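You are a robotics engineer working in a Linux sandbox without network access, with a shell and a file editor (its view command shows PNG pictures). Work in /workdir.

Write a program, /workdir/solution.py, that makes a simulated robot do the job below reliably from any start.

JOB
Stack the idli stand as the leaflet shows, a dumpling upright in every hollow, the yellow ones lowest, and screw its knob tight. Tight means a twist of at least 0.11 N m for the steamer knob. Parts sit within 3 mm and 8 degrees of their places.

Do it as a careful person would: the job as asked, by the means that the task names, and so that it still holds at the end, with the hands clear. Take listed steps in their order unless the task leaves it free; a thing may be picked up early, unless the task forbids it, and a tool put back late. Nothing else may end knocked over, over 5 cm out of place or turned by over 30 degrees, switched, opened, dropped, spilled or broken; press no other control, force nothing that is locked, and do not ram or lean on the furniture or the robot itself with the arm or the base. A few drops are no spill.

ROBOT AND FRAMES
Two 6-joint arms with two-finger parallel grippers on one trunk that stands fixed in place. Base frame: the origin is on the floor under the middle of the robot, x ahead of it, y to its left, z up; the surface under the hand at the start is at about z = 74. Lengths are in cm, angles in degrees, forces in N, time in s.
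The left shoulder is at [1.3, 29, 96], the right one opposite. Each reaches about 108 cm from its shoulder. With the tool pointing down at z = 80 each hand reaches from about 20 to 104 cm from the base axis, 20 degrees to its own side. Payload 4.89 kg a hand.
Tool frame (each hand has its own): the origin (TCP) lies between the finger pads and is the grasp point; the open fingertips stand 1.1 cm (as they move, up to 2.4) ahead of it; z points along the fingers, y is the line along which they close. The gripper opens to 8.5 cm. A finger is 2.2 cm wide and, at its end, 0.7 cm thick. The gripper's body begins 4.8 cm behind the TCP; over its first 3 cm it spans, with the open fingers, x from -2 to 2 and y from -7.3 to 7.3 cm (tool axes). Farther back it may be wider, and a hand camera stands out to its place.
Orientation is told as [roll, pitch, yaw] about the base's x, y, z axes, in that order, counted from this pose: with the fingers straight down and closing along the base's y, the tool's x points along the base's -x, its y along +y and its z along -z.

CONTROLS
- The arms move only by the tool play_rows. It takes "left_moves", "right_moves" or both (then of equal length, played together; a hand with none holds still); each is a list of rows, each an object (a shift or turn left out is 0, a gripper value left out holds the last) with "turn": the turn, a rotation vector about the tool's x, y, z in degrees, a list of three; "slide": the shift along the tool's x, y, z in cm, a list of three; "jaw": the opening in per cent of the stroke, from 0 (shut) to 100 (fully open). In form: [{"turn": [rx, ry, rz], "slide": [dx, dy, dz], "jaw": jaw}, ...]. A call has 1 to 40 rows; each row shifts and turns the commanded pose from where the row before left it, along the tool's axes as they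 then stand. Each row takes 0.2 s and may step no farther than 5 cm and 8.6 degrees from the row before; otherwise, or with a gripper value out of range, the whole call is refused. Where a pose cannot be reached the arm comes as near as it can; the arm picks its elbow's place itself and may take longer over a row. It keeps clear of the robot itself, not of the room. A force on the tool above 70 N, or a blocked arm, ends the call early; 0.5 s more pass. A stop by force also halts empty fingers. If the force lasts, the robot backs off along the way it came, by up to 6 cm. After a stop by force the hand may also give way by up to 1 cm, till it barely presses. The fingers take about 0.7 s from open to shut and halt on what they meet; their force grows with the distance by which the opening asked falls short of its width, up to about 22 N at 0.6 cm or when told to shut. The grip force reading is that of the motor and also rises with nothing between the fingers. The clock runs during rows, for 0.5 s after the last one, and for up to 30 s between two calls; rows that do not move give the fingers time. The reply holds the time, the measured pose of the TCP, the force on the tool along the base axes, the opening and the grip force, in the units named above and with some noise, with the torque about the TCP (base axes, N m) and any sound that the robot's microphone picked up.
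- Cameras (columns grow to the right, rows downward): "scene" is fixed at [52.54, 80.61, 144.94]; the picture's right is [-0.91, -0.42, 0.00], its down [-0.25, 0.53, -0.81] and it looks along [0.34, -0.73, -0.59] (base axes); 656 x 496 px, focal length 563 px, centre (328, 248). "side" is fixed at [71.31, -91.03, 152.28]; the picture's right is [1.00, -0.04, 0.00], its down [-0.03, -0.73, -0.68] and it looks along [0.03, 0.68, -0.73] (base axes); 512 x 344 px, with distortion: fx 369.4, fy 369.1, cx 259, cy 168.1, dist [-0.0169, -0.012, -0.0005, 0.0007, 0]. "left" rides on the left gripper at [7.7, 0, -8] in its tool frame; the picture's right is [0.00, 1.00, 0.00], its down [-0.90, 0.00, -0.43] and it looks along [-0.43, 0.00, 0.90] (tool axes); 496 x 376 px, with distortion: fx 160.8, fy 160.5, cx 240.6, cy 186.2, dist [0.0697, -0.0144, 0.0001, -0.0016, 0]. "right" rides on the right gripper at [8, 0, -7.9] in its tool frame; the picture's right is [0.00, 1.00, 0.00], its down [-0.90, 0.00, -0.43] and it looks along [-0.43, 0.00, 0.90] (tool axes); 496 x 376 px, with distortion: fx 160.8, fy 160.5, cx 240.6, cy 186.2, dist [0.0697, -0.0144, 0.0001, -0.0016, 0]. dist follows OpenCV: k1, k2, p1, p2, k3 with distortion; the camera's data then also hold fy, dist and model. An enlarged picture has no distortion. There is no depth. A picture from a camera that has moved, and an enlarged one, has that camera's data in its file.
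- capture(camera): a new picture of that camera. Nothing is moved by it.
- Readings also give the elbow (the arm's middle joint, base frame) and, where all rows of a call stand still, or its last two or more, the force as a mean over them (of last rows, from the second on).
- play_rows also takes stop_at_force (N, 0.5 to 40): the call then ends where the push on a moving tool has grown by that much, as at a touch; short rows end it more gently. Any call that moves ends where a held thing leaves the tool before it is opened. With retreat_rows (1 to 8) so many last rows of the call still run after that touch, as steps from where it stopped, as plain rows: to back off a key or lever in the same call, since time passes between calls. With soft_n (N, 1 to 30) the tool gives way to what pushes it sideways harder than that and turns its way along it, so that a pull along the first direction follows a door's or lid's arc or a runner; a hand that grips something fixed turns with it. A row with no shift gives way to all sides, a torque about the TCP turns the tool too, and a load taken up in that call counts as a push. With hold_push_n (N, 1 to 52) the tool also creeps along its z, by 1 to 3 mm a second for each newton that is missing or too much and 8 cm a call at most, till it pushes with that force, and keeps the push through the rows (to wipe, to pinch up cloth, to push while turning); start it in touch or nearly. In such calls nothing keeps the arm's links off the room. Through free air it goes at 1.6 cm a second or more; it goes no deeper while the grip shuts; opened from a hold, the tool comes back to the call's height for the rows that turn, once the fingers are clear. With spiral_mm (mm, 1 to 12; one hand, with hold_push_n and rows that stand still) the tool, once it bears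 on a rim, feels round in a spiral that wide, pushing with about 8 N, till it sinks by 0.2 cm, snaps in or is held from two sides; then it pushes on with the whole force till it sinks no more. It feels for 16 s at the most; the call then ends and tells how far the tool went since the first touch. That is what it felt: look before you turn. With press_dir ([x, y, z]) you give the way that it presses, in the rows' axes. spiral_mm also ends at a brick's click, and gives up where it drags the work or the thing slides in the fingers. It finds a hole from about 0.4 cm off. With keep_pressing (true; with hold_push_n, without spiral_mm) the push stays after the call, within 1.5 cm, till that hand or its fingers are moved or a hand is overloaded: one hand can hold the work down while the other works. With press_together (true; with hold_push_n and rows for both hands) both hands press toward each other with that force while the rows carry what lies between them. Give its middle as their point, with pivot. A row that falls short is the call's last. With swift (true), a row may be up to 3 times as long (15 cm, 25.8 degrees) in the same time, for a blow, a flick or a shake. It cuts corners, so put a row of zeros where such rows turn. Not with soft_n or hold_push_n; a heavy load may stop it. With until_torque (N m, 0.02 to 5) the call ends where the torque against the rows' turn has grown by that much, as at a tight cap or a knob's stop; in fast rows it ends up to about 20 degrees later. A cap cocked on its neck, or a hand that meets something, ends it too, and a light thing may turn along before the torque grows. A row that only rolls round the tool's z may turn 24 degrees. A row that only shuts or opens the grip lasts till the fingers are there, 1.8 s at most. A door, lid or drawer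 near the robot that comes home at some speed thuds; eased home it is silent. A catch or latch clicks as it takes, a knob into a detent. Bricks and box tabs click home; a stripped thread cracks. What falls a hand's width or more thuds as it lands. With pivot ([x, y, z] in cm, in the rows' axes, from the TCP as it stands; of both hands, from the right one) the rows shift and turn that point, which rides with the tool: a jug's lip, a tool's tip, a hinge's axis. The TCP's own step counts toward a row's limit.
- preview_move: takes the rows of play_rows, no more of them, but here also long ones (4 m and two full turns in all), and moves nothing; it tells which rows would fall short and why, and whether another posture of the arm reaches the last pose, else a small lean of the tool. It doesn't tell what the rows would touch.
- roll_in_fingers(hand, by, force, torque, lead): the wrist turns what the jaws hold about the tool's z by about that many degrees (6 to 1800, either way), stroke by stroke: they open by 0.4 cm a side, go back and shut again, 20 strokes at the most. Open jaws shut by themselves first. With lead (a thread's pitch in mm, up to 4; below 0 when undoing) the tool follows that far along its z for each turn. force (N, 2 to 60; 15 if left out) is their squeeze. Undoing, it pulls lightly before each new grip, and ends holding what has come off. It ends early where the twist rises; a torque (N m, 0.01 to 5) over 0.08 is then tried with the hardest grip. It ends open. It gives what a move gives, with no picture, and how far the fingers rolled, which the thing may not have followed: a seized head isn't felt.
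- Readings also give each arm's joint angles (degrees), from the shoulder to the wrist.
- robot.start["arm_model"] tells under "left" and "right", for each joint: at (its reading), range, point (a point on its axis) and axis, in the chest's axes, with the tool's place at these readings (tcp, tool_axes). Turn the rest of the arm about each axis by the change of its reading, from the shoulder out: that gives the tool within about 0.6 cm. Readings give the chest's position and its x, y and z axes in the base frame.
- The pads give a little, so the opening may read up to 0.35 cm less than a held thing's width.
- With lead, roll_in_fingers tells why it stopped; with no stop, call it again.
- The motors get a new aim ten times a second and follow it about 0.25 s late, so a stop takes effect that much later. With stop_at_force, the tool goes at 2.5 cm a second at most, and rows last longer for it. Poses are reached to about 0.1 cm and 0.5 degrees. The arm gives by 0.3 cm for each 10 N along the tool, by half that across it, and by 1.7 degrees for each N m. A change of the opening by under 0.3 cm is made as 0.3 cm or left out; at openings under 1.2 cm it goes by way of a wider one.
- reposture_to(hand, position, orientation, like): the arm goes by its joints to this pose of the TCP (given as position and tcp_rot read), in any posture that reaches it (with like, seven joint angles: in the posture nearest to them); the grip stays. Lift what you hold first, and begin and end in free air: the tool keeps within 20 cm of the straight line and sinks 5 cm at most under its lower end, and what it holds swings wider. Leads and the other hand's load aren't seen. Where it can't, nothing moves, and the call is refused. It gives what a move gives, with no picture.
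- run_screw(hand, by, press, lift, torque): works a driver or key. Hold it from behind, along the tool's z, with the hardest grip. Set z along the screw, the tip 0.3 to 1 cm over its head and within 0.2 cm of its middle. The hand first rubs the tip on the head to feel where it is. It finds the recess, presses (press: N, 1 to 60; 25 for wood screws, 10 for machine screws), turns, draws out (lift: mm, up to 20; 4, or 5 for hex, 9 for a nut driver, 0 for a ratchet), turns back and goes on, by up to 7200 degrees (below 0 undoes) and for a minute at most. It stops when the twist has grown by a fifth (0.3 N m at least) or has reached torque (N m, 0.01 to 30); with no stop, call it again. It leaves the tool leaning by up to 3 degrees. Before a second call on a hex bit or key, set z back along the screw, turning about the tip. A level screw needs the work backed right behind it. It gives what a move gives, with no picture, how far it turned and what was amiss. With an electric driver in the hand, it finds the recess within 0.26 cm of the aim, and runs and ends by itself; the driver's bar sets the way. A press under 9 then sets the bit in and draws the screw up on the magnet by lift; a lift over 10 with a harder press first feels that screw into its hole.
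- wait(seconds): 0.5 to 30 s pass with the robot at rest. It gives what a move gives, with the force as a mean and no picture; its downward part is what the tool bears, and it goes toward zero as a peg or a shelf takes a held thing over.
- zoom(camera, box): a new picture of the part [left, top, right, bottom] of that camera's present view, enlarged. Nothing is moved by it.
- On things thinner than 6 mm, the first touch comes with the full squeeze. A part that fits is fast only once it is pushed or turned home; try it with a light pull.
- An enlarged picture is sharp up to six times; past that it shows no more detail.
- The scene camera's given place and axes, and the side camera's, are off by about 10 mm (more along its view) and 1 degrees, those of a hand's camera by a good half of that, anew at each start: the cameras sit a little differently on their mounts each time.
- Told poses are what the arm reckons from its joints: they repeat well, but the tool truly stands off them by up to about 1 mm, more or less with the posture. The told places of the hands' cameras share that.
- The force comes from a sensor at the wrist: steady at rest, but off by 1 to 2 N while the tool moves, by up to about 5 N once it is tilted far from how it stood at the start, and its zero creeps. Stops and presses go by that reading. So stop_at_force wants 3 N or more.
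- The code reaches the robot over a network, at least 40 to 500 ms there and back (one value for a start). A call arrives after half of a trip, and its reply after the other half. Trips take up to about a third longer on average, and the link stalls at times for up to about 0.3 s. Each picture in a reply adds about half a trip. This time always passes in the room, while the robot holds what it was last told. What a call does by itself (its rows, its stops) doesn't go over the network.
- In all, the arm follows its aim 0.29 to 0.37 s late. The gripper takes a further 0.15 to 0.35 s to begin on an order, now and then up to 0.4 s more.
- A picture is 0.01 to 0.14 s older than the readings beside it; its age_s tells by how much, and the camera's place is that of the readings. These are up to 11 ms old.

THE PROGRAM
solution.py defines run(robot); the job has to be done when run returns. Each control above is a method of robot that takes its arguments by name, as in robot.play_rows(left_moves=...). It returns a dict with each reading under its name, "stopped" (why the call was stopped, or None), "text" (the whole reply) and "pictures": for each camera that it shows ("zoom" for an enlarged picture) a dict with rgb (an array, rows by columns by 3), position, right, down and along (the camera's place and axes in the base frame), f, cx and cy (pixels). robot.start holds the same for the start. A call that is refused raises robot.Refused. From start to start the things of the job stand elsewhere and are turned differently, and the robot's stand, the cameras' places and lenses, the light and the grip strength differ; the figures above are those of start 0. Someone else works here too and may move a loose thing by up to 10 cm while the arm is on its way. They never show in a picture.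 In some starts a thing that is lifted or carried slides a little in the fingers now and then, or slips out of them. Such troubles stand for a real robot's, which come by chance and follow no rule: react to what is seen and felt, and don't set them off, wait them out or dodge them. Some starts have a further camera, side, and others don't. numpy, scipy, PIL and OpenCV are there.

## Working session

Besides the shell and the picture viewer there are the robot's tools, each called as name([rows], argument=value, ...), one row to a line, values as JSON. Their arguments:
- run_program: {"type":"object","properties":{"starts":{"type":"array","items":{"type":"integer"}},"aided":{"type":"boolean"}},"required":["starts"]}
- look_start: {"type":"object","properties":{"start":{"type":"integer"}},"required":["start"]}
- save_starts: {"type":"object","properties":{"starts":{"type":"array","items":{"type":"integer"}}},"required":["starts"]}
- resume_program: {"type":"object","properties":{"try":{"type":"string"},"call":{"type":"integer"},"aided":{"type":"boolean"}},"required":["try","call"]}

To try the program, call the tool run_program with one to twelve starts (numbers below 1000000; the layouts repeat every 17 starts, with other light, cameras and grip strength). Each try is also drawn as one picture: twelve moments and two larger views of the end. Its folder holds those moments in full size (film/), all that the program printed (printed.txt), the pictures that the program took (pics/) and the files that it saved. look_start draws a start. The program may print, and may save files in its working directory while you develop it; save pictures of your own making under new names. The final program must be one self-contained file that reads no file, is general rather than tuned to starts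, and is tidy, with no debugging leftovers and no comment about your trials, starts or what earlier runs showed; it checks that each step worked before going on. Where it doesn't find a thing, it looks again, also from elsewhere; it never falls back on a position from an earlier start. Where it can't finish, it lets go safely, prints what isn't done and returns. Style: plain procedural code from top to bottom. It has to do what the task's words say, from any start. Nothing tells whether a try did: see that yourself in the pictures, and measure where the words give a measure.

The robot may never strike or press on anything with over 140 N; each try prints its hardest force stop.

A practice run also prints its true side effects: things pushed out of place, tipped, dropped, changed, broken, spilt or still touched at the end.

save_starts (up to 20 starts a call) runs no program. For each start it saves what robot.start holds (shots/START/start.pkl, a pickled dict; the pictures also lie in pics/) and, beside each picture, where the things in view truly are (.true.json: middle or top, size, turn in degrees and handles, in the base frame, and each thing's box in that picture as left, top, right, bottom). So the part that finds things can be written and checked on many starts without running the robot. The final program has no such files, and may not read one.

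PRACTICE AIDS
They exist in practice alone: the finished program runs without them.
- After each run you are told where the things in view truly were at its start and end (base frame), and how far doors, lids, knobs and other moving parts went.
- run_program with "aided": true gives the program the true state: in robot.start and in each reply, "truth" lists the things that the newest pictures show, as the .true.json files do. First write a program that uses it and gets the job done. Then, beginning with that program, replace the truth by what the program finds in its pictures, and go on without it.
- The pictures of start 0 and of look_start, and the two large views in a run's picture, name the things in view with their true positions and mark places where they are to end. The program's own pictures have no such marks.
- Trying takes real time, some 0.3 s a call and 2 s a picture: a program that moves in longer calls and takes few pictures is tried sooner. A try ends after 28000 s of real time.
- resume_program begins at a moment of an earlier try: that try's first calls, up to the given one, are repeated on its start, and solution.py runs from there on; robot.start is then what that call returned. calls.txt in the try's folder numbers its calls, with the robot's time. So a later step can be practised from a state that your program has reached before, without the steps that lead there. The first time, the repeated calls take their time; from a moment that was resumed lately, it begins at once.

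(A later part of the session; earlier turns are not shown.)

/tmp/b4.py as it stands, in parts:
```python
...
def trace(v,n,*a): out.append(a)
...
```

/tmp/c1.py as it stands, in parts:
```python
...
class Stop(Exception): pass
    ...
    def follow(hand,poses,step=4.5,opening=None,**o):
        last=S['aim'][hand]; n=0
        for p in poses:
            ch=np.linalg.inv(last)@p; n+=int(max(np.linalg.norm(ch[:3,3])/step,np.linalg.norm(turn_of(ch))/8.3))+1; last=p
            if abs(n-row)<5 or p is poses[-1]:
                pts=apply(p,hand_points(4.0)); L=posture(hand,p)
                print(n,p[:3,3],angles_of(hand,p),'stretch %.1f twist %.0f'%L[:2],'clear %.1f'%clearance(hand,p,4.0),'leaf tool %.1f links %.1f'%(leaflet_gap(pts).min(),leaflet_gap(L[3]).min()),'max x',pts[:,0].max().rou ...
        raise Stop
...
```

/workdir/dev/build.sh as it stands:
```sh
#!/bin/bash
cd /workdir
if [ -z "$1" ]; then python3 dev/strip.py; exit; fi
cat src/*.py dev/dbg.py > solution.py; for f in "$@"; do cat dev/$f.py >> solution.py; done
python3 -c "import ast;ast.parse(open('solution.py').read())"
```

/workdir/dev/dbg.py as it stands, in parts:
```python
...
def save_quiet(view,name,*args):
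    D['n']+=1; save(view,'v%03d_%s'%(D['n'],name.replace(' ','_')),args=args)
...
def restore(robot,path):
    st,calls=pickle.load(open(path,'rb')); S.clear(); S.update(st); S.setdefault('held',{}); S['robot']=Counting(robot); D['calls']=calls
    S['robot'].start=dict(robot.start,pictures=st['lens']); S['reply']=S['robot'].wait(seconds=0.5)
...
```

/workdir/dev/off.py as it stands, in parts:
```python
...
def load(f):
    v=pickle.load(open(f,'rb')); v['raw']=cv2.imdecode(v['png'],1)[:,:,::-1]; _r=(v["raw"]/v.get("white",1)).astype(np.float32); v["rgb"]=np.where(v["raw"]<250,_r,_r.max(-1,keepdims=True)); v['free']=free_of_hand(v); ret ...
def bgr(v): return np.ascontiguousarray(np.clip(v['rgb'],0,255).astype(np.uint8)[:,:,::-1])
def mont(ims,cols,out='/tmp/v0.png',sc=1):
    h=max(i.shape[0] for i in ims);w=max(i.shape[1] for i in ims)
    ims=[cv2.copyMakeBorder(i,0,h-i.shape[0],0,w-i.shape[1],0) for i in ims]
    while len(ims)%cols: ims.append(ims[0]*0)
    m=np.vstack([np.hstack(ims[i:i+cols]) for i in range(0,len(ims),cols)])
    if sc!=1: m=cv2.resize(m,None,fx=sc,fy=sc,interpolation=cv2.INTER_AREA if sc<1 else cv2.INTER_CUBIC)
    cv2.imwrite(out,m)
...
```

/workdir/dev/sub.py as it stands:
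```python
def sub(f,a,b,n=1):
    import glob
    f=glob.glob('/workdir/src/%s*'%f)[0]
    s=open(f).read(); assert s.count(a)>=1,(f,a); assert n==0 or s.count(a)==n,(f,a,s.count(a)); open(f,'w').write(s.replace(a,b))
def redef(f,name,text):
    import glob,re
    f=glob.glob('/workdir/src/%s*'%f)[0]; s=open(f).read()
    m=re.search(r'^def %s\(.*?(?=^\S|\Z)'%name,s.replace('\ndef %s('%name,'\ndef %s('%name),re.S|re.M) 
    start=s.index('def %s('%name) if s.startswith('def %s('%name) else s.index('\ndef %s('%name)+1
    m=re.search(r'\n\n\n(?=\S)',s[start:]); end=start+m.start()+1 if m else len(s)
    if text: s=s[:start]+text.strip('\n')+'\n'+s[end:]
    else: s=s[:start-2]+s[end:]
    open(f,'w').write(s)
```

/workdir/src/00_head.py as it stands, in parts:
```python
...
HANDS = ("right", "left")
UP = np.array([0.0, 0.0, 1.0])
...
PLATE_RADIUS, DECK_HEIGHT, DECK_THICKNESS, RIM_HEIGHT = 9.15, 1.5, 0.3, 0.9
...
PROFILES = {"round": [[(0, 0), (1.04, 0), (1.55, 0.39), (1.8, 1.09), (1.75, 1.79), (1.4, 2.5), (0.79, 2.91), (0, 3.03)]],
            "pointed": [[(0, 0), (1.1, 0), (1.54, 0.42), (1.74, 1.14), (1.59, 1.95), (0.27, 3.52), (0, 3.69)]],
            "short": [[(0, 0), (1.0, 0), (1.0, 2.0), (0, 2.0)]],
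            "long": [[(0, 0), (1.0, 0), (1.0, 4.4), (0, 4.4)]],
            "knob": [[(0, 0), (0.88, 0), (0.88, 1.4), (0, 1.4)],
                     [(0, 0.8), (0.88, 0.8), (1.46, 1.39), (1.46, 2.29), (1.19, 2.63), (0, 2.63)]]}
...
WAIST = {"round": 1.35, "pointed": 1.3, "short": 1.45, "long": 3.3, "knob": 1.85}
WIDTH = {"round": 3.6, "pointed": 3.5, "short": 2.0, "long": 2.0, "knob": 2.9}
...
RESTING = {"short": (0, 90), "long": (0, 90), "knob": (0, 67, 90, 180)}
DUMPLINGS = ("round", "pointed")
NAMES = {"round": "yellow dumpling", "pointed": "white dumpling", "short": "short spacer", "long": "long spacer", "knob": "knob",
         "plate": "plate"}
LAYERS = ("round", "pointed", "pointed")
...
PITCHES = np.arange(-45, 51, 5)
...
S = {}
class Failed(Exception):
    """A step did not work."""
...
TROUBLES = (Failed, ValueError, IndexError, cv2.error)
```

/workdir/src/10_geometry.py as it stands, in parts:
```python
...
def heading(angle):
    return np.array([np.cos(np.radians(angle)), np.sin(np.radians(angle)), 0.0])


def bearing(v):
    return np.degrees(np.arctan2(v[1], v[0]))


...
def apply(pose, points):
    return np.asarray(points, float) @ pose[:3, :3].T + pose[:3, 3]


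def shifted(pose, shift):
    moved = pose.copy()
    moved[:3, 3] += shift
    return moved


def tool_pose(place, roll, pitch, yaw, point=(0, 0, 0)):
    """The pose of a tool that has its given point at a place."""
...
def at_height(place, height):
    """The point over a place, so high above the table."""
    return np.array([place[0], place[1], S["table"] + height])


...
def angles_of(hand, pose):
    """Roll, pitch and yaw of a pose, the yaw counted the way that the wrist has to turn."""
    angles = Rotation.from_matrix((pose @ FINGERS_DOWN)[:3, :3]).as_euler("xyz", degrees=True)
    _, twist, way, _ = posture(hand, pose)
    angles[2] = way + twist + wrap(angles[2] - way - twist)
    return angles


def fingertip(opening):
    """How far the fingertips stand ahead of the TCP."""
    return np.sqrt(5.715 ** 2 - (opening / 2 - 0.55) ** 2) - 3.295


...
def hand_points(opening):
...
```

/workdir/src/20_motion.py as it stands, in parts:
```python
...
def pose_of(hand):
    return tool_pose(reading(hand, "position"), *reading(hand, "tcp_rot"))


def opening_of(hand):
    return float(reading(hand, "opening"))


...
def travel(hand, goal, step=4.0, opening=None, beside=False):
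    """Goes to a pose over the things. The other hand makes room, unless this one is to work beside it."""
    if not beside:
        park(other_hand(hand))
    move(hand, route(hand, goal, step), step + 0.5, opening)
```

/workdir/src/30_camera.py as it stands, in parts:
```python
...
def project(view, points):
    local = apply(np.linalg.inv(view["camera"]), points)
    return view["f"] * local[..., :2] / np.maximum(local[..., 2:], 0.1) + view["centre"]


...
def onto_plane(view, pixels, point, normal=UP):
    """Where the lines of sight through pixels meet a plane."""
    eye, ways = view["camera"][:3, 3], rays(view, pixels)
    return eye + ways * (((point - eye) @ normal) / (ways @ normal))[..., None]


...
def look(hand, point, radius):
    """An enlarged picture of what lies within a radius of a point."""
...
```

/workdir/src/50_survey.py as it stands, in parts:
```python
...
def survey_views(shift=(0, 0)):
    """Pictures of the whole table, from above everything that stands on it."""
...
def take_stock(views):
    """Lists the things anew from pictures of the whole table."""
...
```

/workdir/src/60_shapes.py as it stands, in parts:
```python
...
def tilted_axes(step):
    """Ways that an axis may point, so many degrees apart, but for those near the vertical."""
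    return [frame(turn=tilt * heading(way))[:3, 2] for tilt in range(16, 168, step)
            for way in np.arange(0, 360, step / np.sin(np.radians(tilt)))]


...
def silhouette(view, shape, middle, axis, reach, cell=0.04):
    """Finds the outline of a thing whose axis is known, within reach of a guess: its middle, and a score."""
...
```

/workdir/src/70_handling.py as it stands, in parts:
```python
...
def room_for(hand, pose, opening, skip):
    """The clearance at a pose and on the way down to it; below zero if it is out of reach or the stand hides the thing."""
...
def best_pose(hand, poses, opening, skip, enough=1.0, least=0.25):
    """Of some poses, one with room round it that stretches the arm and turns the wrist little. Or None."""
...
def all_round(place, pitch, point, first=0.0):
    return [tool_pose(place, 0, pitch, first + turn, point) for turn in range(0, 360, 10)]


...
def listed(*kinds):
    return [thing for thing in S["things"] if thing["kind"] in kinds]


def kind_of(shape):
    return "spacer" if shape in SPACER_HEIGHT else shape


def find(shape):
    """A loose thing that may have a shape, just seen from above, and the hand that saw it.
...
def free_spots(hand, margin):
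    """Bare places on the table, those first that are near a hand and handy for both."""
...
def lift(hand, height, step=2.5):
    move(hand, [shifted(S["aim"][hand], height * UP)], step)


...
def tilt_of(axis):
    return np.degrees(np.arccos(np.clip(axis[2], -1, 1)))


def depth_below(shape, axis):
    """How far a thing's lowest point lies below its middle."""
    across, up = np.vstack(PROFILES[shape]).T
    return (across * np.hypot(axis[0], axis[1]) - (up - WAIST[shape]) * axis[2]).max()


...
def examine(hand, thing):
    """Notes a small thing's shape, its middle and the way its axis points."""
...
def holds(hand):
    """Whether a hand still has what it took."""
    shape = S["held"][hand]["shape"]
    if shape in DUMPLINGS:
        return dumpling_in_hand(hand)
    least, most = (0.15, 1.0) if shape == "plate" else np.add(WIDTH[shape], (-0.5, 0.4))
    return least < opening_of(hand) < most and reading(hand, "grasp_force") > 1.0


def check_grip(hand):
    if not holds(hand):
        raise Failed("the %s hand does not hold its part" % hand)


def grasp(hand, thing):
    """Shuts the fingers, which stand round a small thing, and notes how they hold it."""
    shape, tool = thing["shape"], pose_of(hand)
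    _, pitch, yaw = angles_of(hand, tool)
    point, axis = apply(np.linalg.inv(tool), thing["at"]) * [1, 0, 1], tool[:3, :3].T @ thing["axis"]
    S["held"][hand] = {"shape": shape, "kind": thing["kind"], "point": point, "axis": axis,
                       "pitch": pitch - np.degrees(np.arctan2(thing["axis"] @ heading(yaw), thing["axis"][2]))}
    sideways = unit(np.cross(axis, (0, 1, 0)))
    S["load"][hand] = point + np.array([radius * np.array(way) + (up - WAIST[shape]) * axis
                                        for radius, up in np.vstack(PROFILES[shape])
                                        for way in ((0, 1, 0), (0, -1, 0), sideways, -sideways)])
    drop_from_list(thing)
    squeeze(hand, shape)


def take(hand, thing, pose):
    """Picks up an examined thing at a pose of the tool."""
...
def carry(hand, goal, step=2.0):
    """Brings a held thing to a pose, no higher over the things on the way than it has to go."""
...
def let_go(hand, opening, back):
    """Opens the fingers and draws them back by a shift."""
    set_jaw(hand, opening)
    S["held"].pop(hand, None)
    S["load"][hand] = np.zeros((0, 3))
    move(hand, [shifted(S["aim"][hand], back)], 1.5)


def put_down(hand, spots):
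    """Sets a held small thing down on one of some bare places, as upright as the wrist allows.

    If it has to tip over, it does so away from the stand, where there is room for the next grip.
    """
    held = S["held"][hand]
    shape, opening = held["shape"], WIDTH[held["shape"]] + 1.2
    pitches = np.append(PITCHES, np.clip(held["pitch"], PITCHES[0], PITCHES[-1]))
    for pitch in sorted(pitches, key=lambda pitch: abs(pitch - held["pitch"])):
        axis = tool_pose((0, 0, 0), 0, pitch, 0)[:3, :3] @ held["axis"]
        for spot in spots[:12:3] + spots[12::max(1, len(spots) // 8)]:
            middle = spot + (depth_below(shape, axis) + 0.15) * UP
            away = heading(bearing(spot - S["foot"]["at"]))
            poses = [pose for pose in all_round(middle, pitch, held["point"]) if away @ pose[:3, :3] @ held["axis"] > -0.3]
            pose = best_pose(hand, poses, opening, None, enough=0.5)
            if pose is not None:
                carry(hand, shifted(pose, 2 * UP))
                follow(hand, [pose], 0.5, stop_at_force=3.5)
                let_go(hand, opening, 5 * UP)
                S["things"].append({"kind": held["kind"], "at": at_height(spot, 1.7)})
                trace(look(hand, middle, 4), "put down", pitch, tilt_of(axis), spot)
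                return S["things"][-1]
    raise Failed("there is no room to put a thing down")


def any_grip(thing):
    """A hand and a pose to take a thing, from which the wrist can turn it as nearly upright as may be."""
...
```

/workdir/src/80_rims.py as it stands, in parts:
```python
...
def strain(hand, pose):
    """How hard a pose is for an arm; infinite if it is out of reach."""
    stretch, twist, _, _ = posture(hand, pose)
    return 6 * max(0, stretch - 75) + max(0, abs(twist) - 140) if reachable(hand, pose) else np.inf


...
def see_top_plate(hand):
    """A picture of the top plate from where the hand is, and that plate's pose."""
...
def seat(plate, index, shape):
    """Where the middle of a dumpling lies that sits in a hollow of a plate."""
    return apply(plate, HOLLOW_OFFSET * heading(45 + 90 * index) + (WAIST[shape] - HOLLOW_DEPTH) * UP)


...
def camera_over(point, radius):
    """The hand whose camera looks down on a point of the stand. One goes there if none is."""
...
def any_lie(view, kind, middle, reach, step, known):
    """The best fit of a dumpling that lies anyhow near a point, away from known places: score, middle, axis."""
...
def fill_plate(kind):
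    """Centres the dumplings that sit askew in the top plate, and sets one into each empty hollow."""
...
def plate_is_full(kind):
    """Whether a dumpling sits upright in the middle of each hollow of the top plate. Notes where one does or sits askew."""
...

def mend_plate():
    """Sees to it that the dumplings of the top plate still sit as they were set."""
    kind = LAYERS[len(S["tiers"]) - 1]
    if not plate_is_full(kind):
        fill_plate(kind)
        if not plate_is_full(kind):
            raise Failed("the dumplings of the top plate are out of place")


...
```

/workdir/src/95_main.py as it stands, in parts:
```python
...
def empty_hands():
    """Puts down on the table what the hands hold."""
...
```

```bash
cd /workdir; grep -B3 -A1 -E "plate down \[.* (0\.[4-9][0-9]?|[1-9]\.[0-9]*) *\]" runs/05[014]*/log.txt | cut -c6-200; sed -n 366,440p runs/054_start169/log.txt | grep -v " star \|top plate\| set " | cut -c1-170
```

```text
050_start159/log.txt-292 c653 t1392 in hand 0.69 [ 0.04 -0.01  0.09] 0.68 20.8
050_start159/log.txt-293 c655 t1397 in hand 0.69 [-0.08 -0.14 -0.05] 0.68 20.5
050_start159/log.txt-294 c657 t1400 in hand 0.72 [-3.66 -7.74 -0.37] 0.56 19.8
050_start159/log.txt:295 c657 t1400 plate down [ 0.07 -0.02  1.17]
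050_start159/log.txt-296 c662 t1414 top plate 0.78 [0.07 0.06 0.03] -0.69 0.20

051_start166/log.txt-324 c716 t1212 in hand 0.69 [-0.01 -0.05  0.01] 0.48 35.1
051_start166/log.txt-325 c717 t1212 REPLY play_rows stopped in row 7 (left hand): the force on the tool changed by as much [] [(8.52, 0.0, [-0.5, -0.3, -0.4]), (0.48, 35.6, [-0.9, -0.9, 0.5])]
051_start166/log.txt-326 c718 t1214 in hand 0.69 [-2.03  0.95 -0.05] 0.48 35.6
051_start166/log.txt:327 c718 t1214 plate down [ 0.08 -0.07  2.36]
051_start166/log.txt-328 c723 t1227 plate on [-0.12  0.03  0.01] 88.78

051_start168/log.txt-262 c567 t970 in hand 0.67 [0.06 0.   0.  ] 0.48 27.1
051_start168/log.txt-263 c568 t970 REPLY play_rows stopped in row 9 (left hand): the force on the tool changed by as much [] [(8.47, 0.1, [0.1, 0.1, 0.6]), (0.53, 27.6, [-0.1, -0.3, -2.5])]
051_start168/log.txt-264 c569 t972 in hand 0.68 [ 1.13  4.25 -0.24] 0.53 27.6
051_start168/log.txt:265 c569 t972 plate down [-0.08 -0.06  0.66]
051_start168/log.txt-266 c574 t984 plate on [-0.12  0.05 -0.03] 88.72

054_start178/log.txt-145 c343 t621 in hand 0.65 [-0.01  0.03  0.04] 0.84 33.5
054_start178/log.txt-146 c345 t625 in hand 0.64 [0.25 0.06 0.14] 0.84 33.8
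054_start178/log.txt-147 c347 t629 in hand 0.71 [ -4.77 -10.76  -0.09] 0.60 32.9
054_start178/log.txt:148 c347 t629 plate down [-0.01  0.06  1.59]
054_start178/log.txt-149 c352 t641 plate on [-0.05 -0.02 -0.01] -0.01
393 c894 t1819 stock [('fo', [84, 2]), ('kn', [86, -10]), ('sp', [86, -10]), ('st', [85, -10])]
395 c898 t1825 knob height [-0.28  0.51  0.04] 0.24
408 c918 t1852 rests [86.09 -9.75 75.63] [(0.6, 'knob', 180, 0.7), (0.48, 'knob', 0, 1.8), (0.44, 'knob', 180, 1.7)]
410 c920 t1860 sight knob [0.03 0.09 0.17] 0.59
411 c924 t1867 squeeze 0 2.88 39.2
412 c925 t1869 carry [ 8 16 18 18 19 19 20 20 20 20 19 19 20 20 21 21 21 20 19 19 19 19 18 17  6  6  6  6  6  6  6  6  6  5  5  5]
413 c931 t1886 put down 50.00 85.00 [70.   22.   73.93]
414 c938 t1904 rests [69.95 21.63 75.63] [(0.62, 'knob', 90, 1.4), (0.53, 'knob', 67, 1.5), (0.48, 'knob', 67, 1.5)]
416 c940 t1912 sight knob [ 0.08 -0.15  0.  ] 0.66
417 c944 t1919 squeeze 0 2.88 38.6
418 c945 t1921 carry [8 5 5 5 5 5 5 6 6 6 6 6 6 6 6 6 6 6 6 6 6 6 6 5 5]
419 c950 t1933 put down -44.70 0.41 [70.   20.   73.93]
420 c956 t1943 rests [69.98 20.11 75.63] [(0.75, 'knob', 0, 1.8), (0.59, 'knob', 180, 1.7), (0.54, 'knob', 180, 0.7)]
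422 c958 t1948 sight knob [ 0.05 -0.13  0.  ] 0.72
423 c962 t1955 squeeze 0 2.81 39.2
424 c963 t1957 carry [ 8  8  8  8  8  8  8  8  8  8  9 10 10 10 13 13 13 16 17 17 18 18 18 18 18 18 18 18 19 19 19 19 19]
425 c965 t1966 stand [-0.06  0.17  0.  ] 0.76
426 c966 t1966 tip [ 0.07 -0.05  0.  ] 0.49
427 c967 t1966 held knob [-0.07 -0.11 -0.05] 0.41 [-0.03 -0.    1.75]
428 c970 t1971 REPLY play_rows stopped in row 6 (left hand): the force on the tool changed by as much [] [(4.09, 0.1, [0.9, -0.4, 0.0]), (2.81, 38.5, [0.5, -0.4, 0.9])]
429 c971 t1975 feel [ 0.02  0.02 -0.42] [-0.2 -0.3  4. ]
430 c974 t1978 REPLY play_rows stopped in row 6 (left hand): the force on the tool changed by as much [] [(4.09, 0.1, [0.7, -0.3, 0.3]), (2.81, 38.9, [0.5, -1.2, 0.6])]
431 c975 t1982 feel [ 0.   -0.05 -0.81] [ 1.3 -3.9  3.4]
432 c976 t2014 roll : 600.0 strokes: 4 [83.92  1.76 92.97]
434 c983 t2027 knob height [-0.02  0.03  0.44] 0.82
435 c983 t2027 CHECKPOINT knob
436 c983 t2027 over 3
437 c986 t2038 stand [-0.14  0.15  0.  ] 0.97
438 c988 t2043 knob there [-0.07 -0.16 -0.04] 0.80
439 c991 t2113 roll : 900.0 strokes: 7 [83.91  1.77 92.64]
440 c992 t2113 REPLY roll_in_fingers the twist at the wrist rose to the torque asked for [] [(8.51, 0.0, [0.4, 0.3, 0.1]), (4.19, 0.1, [0.2, -0.5, 0.3])]
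441 c992 t2166 roll : 635.0 strokes: 6 stopped: the twist at the wrist rose to the torque asked for [83.96  1.74 92.52]
442 c996 t2175 twist 0.23 -0.02 [-0.7  0.5 11.7]
444 c1003 t2188 knob height [-0.01  0.02  0.06] 0.81
445 c1003 t2188 CHECKPOINT tightening
```

```bash
cd /workdir; python3 - <<'E'
import glob,re,os
n=0
for d in sorted(glob.glob('runs/0*')):
    if d[5:8]<'040' or not os.path.exists(d+'/log.txt'): continue
    L=open(d+'/log.txt').read().replace('\n ',' ').split('\n')
    if not any('finding_the' in l for l in L): continue
    n+=1; out=[]
    for i,l in enumerate(L):
        if 'FAILED' in l and ('left the tool' in l or 'not hold' in l):
            step=l.split('FAILED ')[1].split(' the ')[0].replace('dumplings of plate ','D')
            m=re.search(r'row (\d+)',l)
            c=[x for x in L[max(0,i-3):i] if ' carry ' in x]
            hs=re.search(r'\[(.*)\]',c[-1]).group(1).split() if c else []
            r=int(m.group(1)) if m else 0
            out.append('%s r%d/%d h%s'%(step,r,len(hs),hs[min(r,len(hs))-1] if hs and r else '-') if step[0]!='D' else step)
    if out: print(d[5:],'; '.join(out))
print(n)
E
```

```text
044_start104 D1; D1; D1
044_start107 D2
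044_start109 D1
044_start110 plate 3 r19/27 h15
045_start114 D3; spacer 4 r17/33 h8
045_start118 D2
045_start121 D1; D2
045_start126 D1; D1; D2; D3
046_start119 D1
046_start122 spacer 1 r9/33 h9
046_start132 D3
046_start133 D1; D2; D2; D2; D2
049_start141 spacer 4 r12/16 h18
049_start148 D1; D1; D1; D2
049_start149 spacer 3 r7/23 h9
050_start144 plate 2 r5/0 h-
050_start154 D1
050_start156 spacer 1 r8/33 h9; D1; D2; plate 3 r20/23 h21
050_start157 room for r4/30 h6
051_start144 plate 3 r5/0 h-; knob r10/21 h18
051_start160 spacer 2 r5/10 h10
051_start165 plate 1 r9/16 h10; plate 3 r18/23 h19; plate 3 r7/14 h14; plate 3 r16/14 h18
051_start166 spacer 1 r21/27 h6; D2
054_start169 knob r13/29 h20
054_start170 D1; D2; D2; knob r19/38 h9
054_start176 knob r17/38 h9
054_start178 knob r6/0 h-
59
```

```bash
cd /workdir; cat > dev/t8.py <<'E'

def run(robot):
    restore(robot,'/workdir/runs/051_start144/state_spacer_4.pkl')
    for hand in HANDS:
        S["aim"][hand]=pose_of(hand)
        let_go(hand,opening_of(hand)+0.0 if opening_of(hand)>2 else 2.0,3*UP)
    take_stock(survey_views())
    for k,(r,a) in enumerate(DROPS):
        try:
            thing,hand=find("knob"); examine(hand,thing); hand,pose=any_grip(thing); take(hand,thing,pose)
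            held=S["held"][hand]
            goal=best_pose(hand,all_round(at_height(S["foot"]["at"]+r*heading(a),19.5),30,held["point"]),3.0,"rod",least=-1)
            carry(hand,goal); let_go(hand,6.0,3*UP)
            hand=camera_over(at_height(S["foot"]["at"],13),PLATE_RADIUS)
            trace(look(hand,at_height(S["foot"]["at"],13),12),"dropped",r,a)
            take_stock(survey_views()); trace(None,"stock",[(t["kind"],t["at"]) for t in S["things"]])
            if not listed("knob"): break
        except TROUBLES as e:
            print(k,e); break
DROPS=[(5.2,-60),(6,-130),(7,180),(3,20),(4,100)]
E
dev/build.sh full t8
```

```text
(no output)
```

resume_program(try="051_start144", call=786)

```text
start 144: the program ran to its end; ended at 1554 s after 67 calls; force stops 0; side effects: none; picture: runs/055_start144/film.png
truly, at the start (base frame, cm): steamer foot middle [81.9, -1.8, 81.9], turned -87.0 degrees; short spacer middle [59.1, 9.9, 75.0], turned -84.0 degrees; steamer plate middle [72.0, 17.0, 75.2], turned -90.0 degrees; round dumpling middle [70.0, -26.0, 76.5], turned 34.0 degrees; round dumpling middle [66.4, -0.1, 75.5], turned 129.0 degrees; round dumpling middle [80.1, -30.6, 76.5], turned -167.0 degrees; round dumpling middle [71.3, -15.1, 75.5], turned 39.0 degrees; long spacer middle [85.8, -12.1, 76.2], turned -86.0 degrees; steamer plate middle [81.7, 42.9, 75.2], turned -43.0 degrees; pointed dumpling middle [65.2, -43.2, 76.8], turned 128.0 degrees; pointed dumpling middle [96.2, -30.7, 75.8], turned -85.0 degrees; pointed dumpling middle [91.4, -24.7, 75.8], turned -167.0 degrees; pointed dumpling middle [63.5, -15.3, 75.8], turned -32.0 degrees; long spacer middle [95.1, -2.9, 76.2], turned -179.0 degrees;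 steamer plate middle [92.0, 24.0, 75.2], turned -50.0 degrees; pointed dumpling middle [92.8, -14.9, 75.8], turned 157.0 degrees
truly, at the end (base frame, cm): short spacer middle [81.8, -1.9, 87.9], turned -15.0 degrees; steamer plate middle [81.8, -1.9, 77.2], turned -89.0 degrees; steamer plate middle [81.8, -1.9, 86.6], turned 1.0 degrees; pointed dumpling middle [78.1, -5.6, 87.5], turned 129.0 degrees; steamer plate middle [81.8, -1.9, 81.9], turned -90.0 degrees; pointed dumpling middle [85.5, 1.8, 87.5], turned -129.0 degrees; pointed dumpling middle [78.2, 1.7, 87.5], turned -121.0 degrees; pointed dumpling middle [85.5, -5.5, 87.5], turned 77.0 degrees; steamer knob middle [79.9, -7.8, 88.2], turned 129.0 degrees; leaflet middle [118.5, 1.0, 87.3], turned -90.0 degrees
```

```bash
cd /workdir; cut -c1-200 runs/055_start144/log.txt; python3 - <<'E'
exec(open('/workdir/dev/off.py').read())
mont([bgr(load(f)) for f in sorted(glob.glob('/workdir/runs/055_start144/v*dropped.pkl'))],2,sc=1.4)
E
```

```text
1 c805 t1488 rests [66.69 -5.83 75.67] [(0.71, 'knob', 0, 1.8), (0.59, 'knob', 180, 0.7), (0.51, 'knob', 180, 1.7)]
3 c807 t1495 sight knob [-0.05  0.19  0.  ] 0.68
4 c811 t1502 squeeze 0 2.85 26.4
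5 c812 t1504 carry [ 8 12 16 18 18 18 20 20 20 19 19 20]
6 c817 t1514 dropped 5.20 -60
7 c839 t1554 stock [('foot', array([81.81, -1.96, 87.77]))]
```

View /tmp/v0.png

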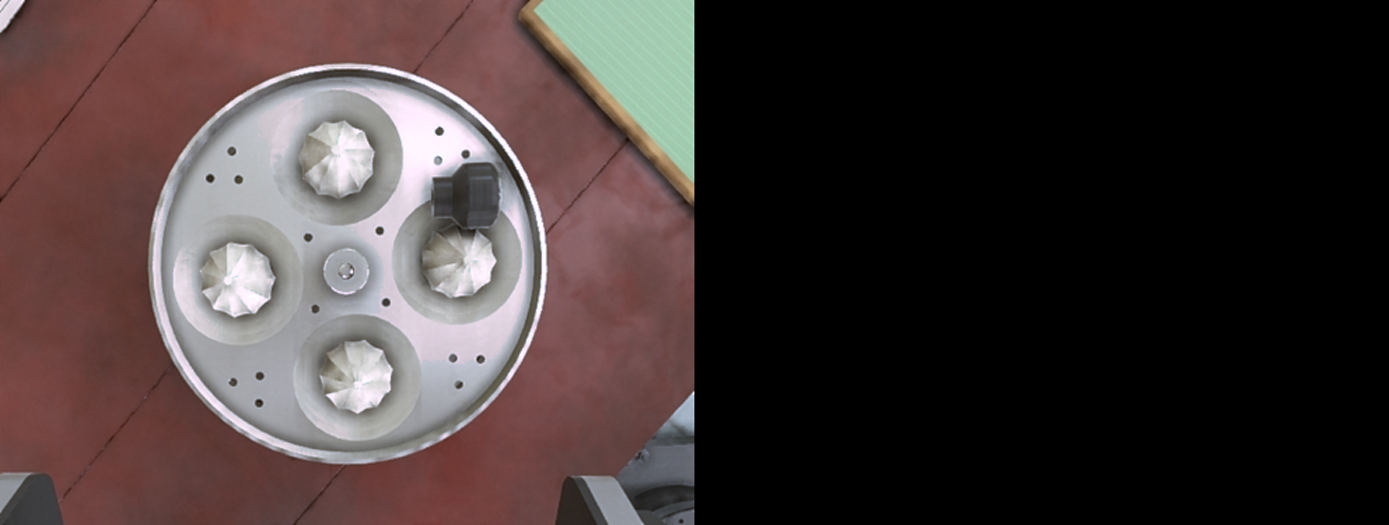

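```bash
cd /workdir; python3 - <<'E'
exec(open('dev/sub.py').read())
redef('80','any_lie','''def any_lie(view, shape, middle, reach, step, known, radius=2.3):
    """The best fit of a thing that lies anyhow near a point, a radius away from known places: score, middle, axis."""
    for place in known:
        ring = place + radius * np.array([heading(a) for a in range(0, 360, 20)])
        cv2.fillConvexPoly(view["free"], project(view, ring).astype(np.int32), 0)
    fits = [(*silhouette(view, shape, middle, axis, reach, 0.06), axis) for axis in [UP] + tilted_axes(step)]
    seen, score, axis = max(fits, key=lambda fit: fit[1])
    return score, onto_plane(view, project(view, seen), middle), axis
''')
redef('80','mend_plate','''def part_on_plate():
    """A spacer or the knob that has fallen on the top plate, or None."""
    hand, fits = camera_over(at_height(S["foot"]["at"], S["tiers"][-1]["deck"]), PLATE_RADIUS), []
    view, plate = see_top_plate(hand)
    known = [seat(plate, index, "round") for index in range(4)] + [at_height(plate[:3, 3], S["stack"] + 1)]
    for shape in RESTING:
        place = any_lie(view, shape, plate[:3, 3] + 1.1 * UP, PLATE_RADIUS - 0.8, 20, known, 1.8)[1]
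        close = look(hand, place, 4.2)
        score, place, axis = any_lie(close, shape, place, 0.6, 8, known, 1.8)
        place = onto_plane(close, project(close, place), plate[:3, 3] + (depth_below(shape, axis) - 0.15) * UP)
        trace(close, "fallen", shape, score, apply(np.linalg.inv(plate), place), tilt_of(axis), bearing(axis))
        fits.append((score, {"kind": kind_of(shape), "shape": shape, "axis": axis, "at": place}))
    score, thing = max(fits, key=lambda fit: fit[0])
    return thing if score > 0.45 else None


def grip_on_plate(thing):
    """A hand, a pose and the width to grip a part on the top plate, by its sides or its ends, clear of the rim."""
    shape, axis, choices = thing["shape"], thing["axis"], []
    length, lying = np.vstack(PROFILES[shape])[:, 1].max(), abs(axis[2]) < 0.7
    middle = thing["at"] + (length / 2 - WAIST[shape]) * axis
    for turn, pitch, aside in itertools.product(range(0, 360, 90 if lying else 15), PITCHES[1::2], (0, -0.5, 0.5)):
        width = length if lying and turn % 180 else WIDTH[shape]
        pose = tool_pose(middle, 0, pitch, bearing(axis) + turn, (aside, 0, fingertip(width) - 0.7))
        points = apply(pose, np.vstack([hand_points(width), hand_points(width + 1.0)])) - at_height(S["foot"]["at"], 0)
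        floor = S["tiers"][-1]["deck"] + 0.1 + RIM_HEIGHT * (np.hypot(*points[:, :2].T) > PLATE_RADIUS - 0.5)
        rise = max(0.0, (floor - points[:, 2]).max())
        for hand in HANDS:
            room = room_for(hand, shifted(pose, rise * UP), width + 1.0, "hollow")
            cost = rise + abs(aside) / 2 + abs(pitch) / 100 + strain(hand, pose) / 200 - 3 * min(room, 0.3)
            choices += [(cost, hand, shifted(pose, rise * UP), width)] if room > -0.3 else []
    if not choices:
        raise Failed("there is no room to grip a %s on the plate" % NAMES[shape])
    trace(None, "plate grip", [(round(c[0], 2), c[1], angles_of(c[1], c[2]), c[3]) for c in sorted(choices, key=lambda choice: choice[0])[:2]])
    return min(choices, key=lambda choice: choice[0])[1:]


def fish_out(thing):
    """Takes a part from the top plate and puts it on the table."""
    hand, pose, thing["width"] = grip_on_plate(thing)
    travel(hand, shifted(pose, 3 * UP), opening=thing["width"] + 1.0)
    save_quiet(look(hand, thing["at"], 5), "fishing")
    if follow(hand, [pose], 0.3, stop_at_force=3.0):
        lift(hand, 0.1)
    grasp(hand, thing)
    save_quiet(look(hand, thing["at"], 5), "fishing")
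    if follow(hand, [shifted(S["aim"][hand], 4.5 * UP)], 0.3, stop_at_force=4.0):
        let_go(hand, thing["width"] + 1.0, 4 * UP)
        raise Failed("a part on the plate does not come free")
    check_grip(hand)
    put_down(hand, free_spots(hand, 5.0) or free_spots(hand, 3.0))


def mend_plate():
    """Sees to it that no part lies on the top plate, and that its dumplings still sit as they were set."""
    kind, thing = LAYERS[len(S["tiers"]) - 1], part_on_plate() if S["attempt"] < 8 else None
    if thing is not None:
        fish_out(thing)
    if not plate_is_full(kind):
        fill_plate(kind)
        if not plate_is_full(kind):
            raise Failed("the dumplings of the top plate are out of place")
''')
sub('70','''np.add(WIDTH[shape], (-0.5, 0.4))''','''np.add(S["held"][hand]["width"], (-0.5, 0.4))''')
sub('70','''"point": point, "axis": axis,
                       "pitch"''','''"point": point, "axis": axis,
                       "width": thing.get("width", WIDTH[shape]),
                       "pitch"''')
sub('70','''shape, opening = held["shape"], WIDTH[held["shape"]] + 1.2''','''shape, opening = held["shape"], held["width"] + 1.2''')
E
cat > dev/t8.py <<'E'

def drop_test(shape,DROPS,height=19.5):
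    for k,(r,a) in enumerate(DROPS):
        try:
            S["attempt"]=1
            for _ in range(4):
                thing,hand=find(shape); examine(hand,thing)
                if thing["shape"]==shape: break
            hand,pose=any_grip(thing); take(hand,thing,pose)
            held=S["held"][hand]
            goal=best_pose(hand,all_round(at_height(S["foot"]["at"]+r*heading(a),height),30,held["point"]),3.0,"rod",least=-1)
            carry(hand,goal); let_go(hand,6.0,3*UP)
            hand=camera_over(at_height(S["foot"]["at"],13),PLATE_RADIUS)
            trace(look(hand,at_height(S["foot"]["at"],S["tiers"][-1]["deck"]),12),"dropped",r,a)
        except TROUBLES as e:
            print(k,e); trace(None,"FAILED",e); empty_hands()
        for S["attempt"] in range(1,5):
            try:
                empty_hands()
                take_stock(survey_views()); trace(None,"stock",[(t["kind"][:2],t["at"].round()[:2]) for t in S["things"] if t["kind"] not in DUMPLINGS])
                mend_plate(); break
            except TROUBLES as e:
                print(k,e); trace(None,"FAILED",e,__import__("traceback").format_exc()[-300:] if not isinstance(e,Failed) else "")
        else: break
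E
cat > dev/t9.py <<'E'

def run(robot):
    restore(robot,'/workdir/runs/051_start144/state_spacer_4.pkl')
    for hand in HANDS:
        S["aim"][hand]=pose_of(hand)
        let_go(hand,opening_of(hand)+0.0 if opening_of(hand)>2 else 2.0,3*UP)
    take_stock(survey_views())
    drop_test("knob",[(5.2,-60),(6,-130),(7,180),(3,20),(4,100)])
E
dev/build.sh full t8 t9; grep -h "CHECKPOINT full" runs/054_start17[13]/log.txt
```

```text
153 c358 t648 CHECKPOINT full1
264 c568 t980 CHECKPOINT full2
372 c771 t1304 CHECKPOINT full3
135 c314 t566 CHECKPOINT full1
236 c510 t879 CHECKPOINT full2
339 c706 t1200 CHECKPOINT full3
```

resume_program(try="051_start144", call=786)

```text
start 144: the program ran to its end; ended at 2544 s after 487 calls; force stops 0; side effects: none; picture: runs/056_start144/film.png
truly, at the start (base frame, cm): steamer foot middle [81.9, -1.8, 81.9], turned -87.0 degrees; short spacer middle [59.1, 9.9, 75.0], turned -84.0 degrees; steamer plate middle [72.0, 17.0, 75.2], turned -90.0 degrees; round dumpling middle [70.0, -26.0, 76.5], turned 34.0 degrees; round dumpling middle [66.4, -0.1, 75.5], turned 129.0 degrees; round dumpling middle [80.1, -30.6, 76.5], turned -167.0 degrees; round dumpling middle [71.3, -15.1, 75.5], turned 39.0 degrees; long spacer middle [85.8, -12.1, 76.2], turned -86.0 degrees; steamer plate middle [81.7, 42.9, 75.2], turned -43.0 degrees; pointed dumpling middle [65.2, -43.2, 76.8], turned 128.0 degrees; pointed dumpling middle [96.2, -30.7, 75.8], turned -85.0 degrees; pointed dumpling middle [91.4, -24.7, 75.8], turned -167.0 degrees; pointed dumpling middle [63.5, -15.3, 75.8], turned -32.0 degrees; long spacer middle [95.1, -2.9, 76.2], turned -179.0 degrees; steamer plate middle [92.0, 24.0, 75.2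], turned -50.0 degrees; pointed dumpling middle [92.8, -14.9, 75.8], turned 157.0 degrees
truly, at the end (base frame, cm): steamer foot middle [81.8, -1.9, 81.9], turned -87.0 degrees; short spacer middle [81.8, -1.9, 87.9], turned -15.0 degrees; steamer plate middle [81.8, -1.9, 77.2], turned -89.0 degrees; steamer plate middle [81.8, -1.9, 86.6], turned 0.0 degrees; pointed dumpling middle [78.1, -5.6, 87.5], turned 129.0 degrees; pointed dumpling middle [85.5, -5.5, 82.8], turned 64.0 degrees; steamer plate middle [81.8, -1.9, 81.9], turned -90.0 degrees; pointed dumpling middle [85.6, 1.8, 87.5], turned -130.0 degrees; pointed dumpling middle [78.3, 1.7, 87.5], turned -121.0 degrees; pointed dumpling middle [85.7, -5.4, 87.5], turned 76.0 degrees; steamer knob middle [83.8, -0.5, 88.2], turned 42.0 degrees; leaf-lined board middle [72.4, -34.4, 74.5], turned -95.0 degrees; leaflet middle [118.5, 1.0, 87.3], turned -90.0 degrees
1 the right hand does not hold its part
1 the right hand does not hold its part
3 the right hand does not hold its part
3 the right hand does not hold its part
3 the right hand does not hold its part
3 the right hand does not hold its part
```

```bash
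cd /workdir; grep -v "top plate\| set \|carry\|^ " runs/056_start144/log.txt | cut -c1-170; python3 - <<'E'
exec(open('/workdir/dev/off.py').read())
F=sorted(glob.glob('/workdir/runs/056_start144/v*dropped.pkl')+glob.glob('/workdir/runs/056_start144/v*fishing.pkl'))
ims=[]
for f in F[:20]:
    im=bgr(load(f)); cv2.putText(im,f[-16:-4],(5,25),0,0.9,(0,0,255),2); ims.append(im)
mont(ims,5,sc=0.6)
E
```

```text
1 c805 t1487 rests [66.6  -5.86 75.67] [(0.74, 'knob', 0, 1.8), (0.61, 'knob', 180, 0.7), (0.55, 'knob', 180, 1.7)]
3 c807 t1494 sight knob [-0.06  0.16  0.  ] 0.72
4 c811 t1500 squeeze 0 2.85 26.4
6 c817 t1512 dropped 5.20 -60
7 c841 t1554 stock [('fo', array([82., -2.]))]
9 c844 t1558 fallen short 0.69 [-2.29 -6.61  0.92] 144.00 141.38
10 c845 t1558 fallen long 0.64 [-2.02 -6.16  3.3 ] 24.00 106.69
11 c846 t1558 fallen knob 0.82 [-2.1  -6.7   1.36] 88.00 -137.81
12 c846 t1558 plate grip [(-0.51, 'right', array([  0.  ,   0.  , -47.81]), 2.63), (-0.51, 'right', array([  0.  ,   0.  , 132.19]), 2.63)]
14 c850 t1603 squeeze 0 2.92 25.6
17 c857 t1619 put down 0.38 88.00 [66.   16.   73.97]
26 c876 t1647 rests [65.49 15.94 75.67] [(0.7, 'knob', 90, 1.4), (0.52, 'knob', 90, 1.4), (0.52, 'knob', 67, 1.5)]
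28 c878 t1654 sight knob [ 0.02 -0.05 -0.06] 0.67
29 c882 t1661 squeeze 0 2.88 27.0
31 c889 t1682 dropped 6 -130
32 c913 t1722 stock [('fo', array([82., -2.]))]
34 c916 t1726 fallen short 0.60 [ 2.73 -6.38  0.89] 152.00 12.24
35 c917 t1726 fallen long 0.45 [-1.52 -6.68  2.91] 48.00 17.65
36 c918 t1726 fallen knob 0.74 [ 2.53 -6.29  1.41] 88.00 -41.97
37 c918 t1726 plate grip [(-0.56, 'right', array([ 0.  ,  0.  , 48.03]), 2.63), (-0.53, 'right', array([   0.  ,    0.  , -131.97]), 2.63)]
39 c922 t1765 squeeze 0 3.15 25.5
41 c924 t1769 FAILED the right hand does not hold its part 
42 c927 t1771 lost 
43 c951 t1813 stock [('fo', array([82., -2.]))]
45 c954 t1817 fallen short 0.52 [ 1.55 -5.26  1.57] 48.00 71.48
46 c955 t1817 fallen long 0.54 [ 1.35 -5.85  1.24] 160.00 -90.00
47 c956 t1817 fallen knob 0.74 [ 1.57 -5.46  1.39] 72.00 -39.53
48 c956 t1817 plate grip [(-0.41, 'right', array([ 0.  , 10.  , 50.47]), 2.63), (-0.38, 'right', array([   0.  ,  -10.  , -129.53]), 2.63)]
50 c960 t1853 squeeze 0 3.27 25.6
52 c962 t1858 FAILED the right hand does not hold its part 
53 c965 t1860 lost 
54 c989 t1901 stock [('fo', array([82., -2.]))]
56 c992 t1905 fallen short 0.68 [ 1.91 -6.83  0.98] 128.00 -8.78
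57 c993 t1905 fallen long 0.62 [ 1.22 -6.28  3.28] 24.00 146.02
58 c994 t1905 fallen knob 0.85 [ 1.49 -6.66  1.62] 56.00 -90.00
59 c994 t1905 plate grip [(-0.27, 'right', array([-0., 10., 90.]), 2.9), (-0.27, 'right', array([ -0., -10., -90.]), 2.9)]
61 c998 t1940 squeeze 0 2.88 25.3
64 c1005 t1956 put down 50.00 16.20 [66.   16.   73.97]
73 c1024 t1982 rests [66.69 14.12 75.67] [(0.66, 'knob', 90, 1.4), (0.62, 'knob', 67, 1.5), (0.57, 'knob', 67, 1.5)]
75 c1026 t1988 sight knob [-0.01 -0.13  0.  ] 0.72
76 c1030 t1995 squeeze 0 2.88 26.1
78 c1037 t2015 dropped 7 180
79 c1061 t2057 stock [('fo', array([82., -2.]))]
81 c1064 t2061 fallen short 0.68 [-5.88 -0.84  0.94] 144.00 168.60
82 c1065 t2061 fallen long 0.64 [-4.99 -0.89  3.32] 24.00 -11.33
83 c1066 t2061 fallen knob 0.88 [-5.49 -0.93  1.4 ] 96.00 -104.11
84 c1066 t2061 plate grip [(-0.65, 'right', array([   0.  ,    0.  , -104.11]), 2.9), (-0.65, 'left', array([   0.  ,    0.  , -104.11]), 2.9)]
86 c1070 t2102 squeeze 0 2.75 26.2
89 c1078 t2122 put down -45.00 51.00 [66.   16.   73.97]
98 c1097 t2149 rests [67.79 16.02 75.67] [(0.67, 'knob', 90, 1.4), (0.55, 'knob', 67, 1.5), (0.54, 'knob', 90, 1.4)]
100 c1099 t2156 sight knob [ 0.02 -0.08  0.  ] 0.60
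101 c1103 t2163 squeeze 0 2.88 25.5
103 c1110 t2183 dropped 3 20
104 c1134 t2225 stock [('fo', array([82., -2.]))]
106 c1137 t2229 fallen short 0.47 [-1.88 -7.13  1.07] 112.00 -148.01
107 c1138 t2229 fallen long 0.45 [-1.34 -6.32  3.35] 24.00 47.68
108 c1139 t2229 fallen knob 0.44 [-0.81 -6.76  1.82] 48.00 17.65
109 c1139 t2229 plate grip [(-0.35, 'right', array([  0.  ,   0.  , -58.01]), 2.0), (-0.35, 'right', array([  0.  ,   0.  , 121.99]), 2.0)]
111 c1143 t2267 squeeze 0 0.00 21.3
113 c1145 t2271 FAILED the right hand does not hold its part 
114 c1148 t2274 lost 
115 c1172 t2317 stock [('fo', array([82., -2.]))]
117 c1175 t2321 fallen short 0.54 [-1.71 -7.11  0.99] 88.00 -145.81
118 c1176 t2321 fallen long 0.42 [ 6.75 -3.01  1.35] 136.00 -55.45
119 c1177 t2321 fallen knob 0.44 [-0.8  -6.75  1.82] 48.00 17.65
120 c1177 t2321 plate grip [(-0.12, 'right', array([ -0.  , -10.  , -55.81]), 2.0), (-0.12, 'right', array([  0.  ,  10.  , 124.19]), 2.0)]
122 c1181 t2363 squeeze 0 0.00 18.7
124 c1183 t2368 FAILED the right hand does not hold its part 
125 c1186 t2370 lost 
126 c1210 t2411 stock [('fo', array([82., -2.]))]
128 c1213 t2415 fallen short 0.54 [-1.71 -7.06  1.29] 72.00 -147.18
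129 c1214 t2415 fallen long 0.47 [ 6.46 -3.96  1.34] 136.00 -90.00
130 c1215 t2415 fallen knob 0.44 [-0.77 -6.83  1.49] 64.00 16.81
131 c1215 t2415 plate grip [(-0.35, 'right', array([ -0.  , -10.  , -57.18]), 2.0), (-0.35, 'right', array([  0.  ,  10.  , 122.82]), 2.0)]
133 c1219 t2453 squeeze 0 0.00 20.9
135 c1221 t2458 FAILED the right hand does not hold its part 
136 c1224 t2460 lost 
137 c1248 t2501 stock [('fo', array([82., -2.]))]
139 c1251 t2504 fallen short 0.47 [-1.76 -7.15  0.99] 96.00 -144.33
140 c1252 t2504 fallen long 0.45 [-3.09 -6.7   1.41] 144.00 -164.18
141 c1253 t2504 fallen knob 0.44 [-0.81 -6.76  1.82] 48.00 17.65
142 c1253 t2504 plate grip [(-0.15, 'right', array([  0.  ,   0.  , -54.33]), 2.0), (-0.15, 'right', array([  0.  ,   0.  , 125.67]), 2.0)]
144 c1257 t2540 squeeze 0 0.00 20.2
146 c1259 t2544 FAILED the right hand does not hold its part 
```

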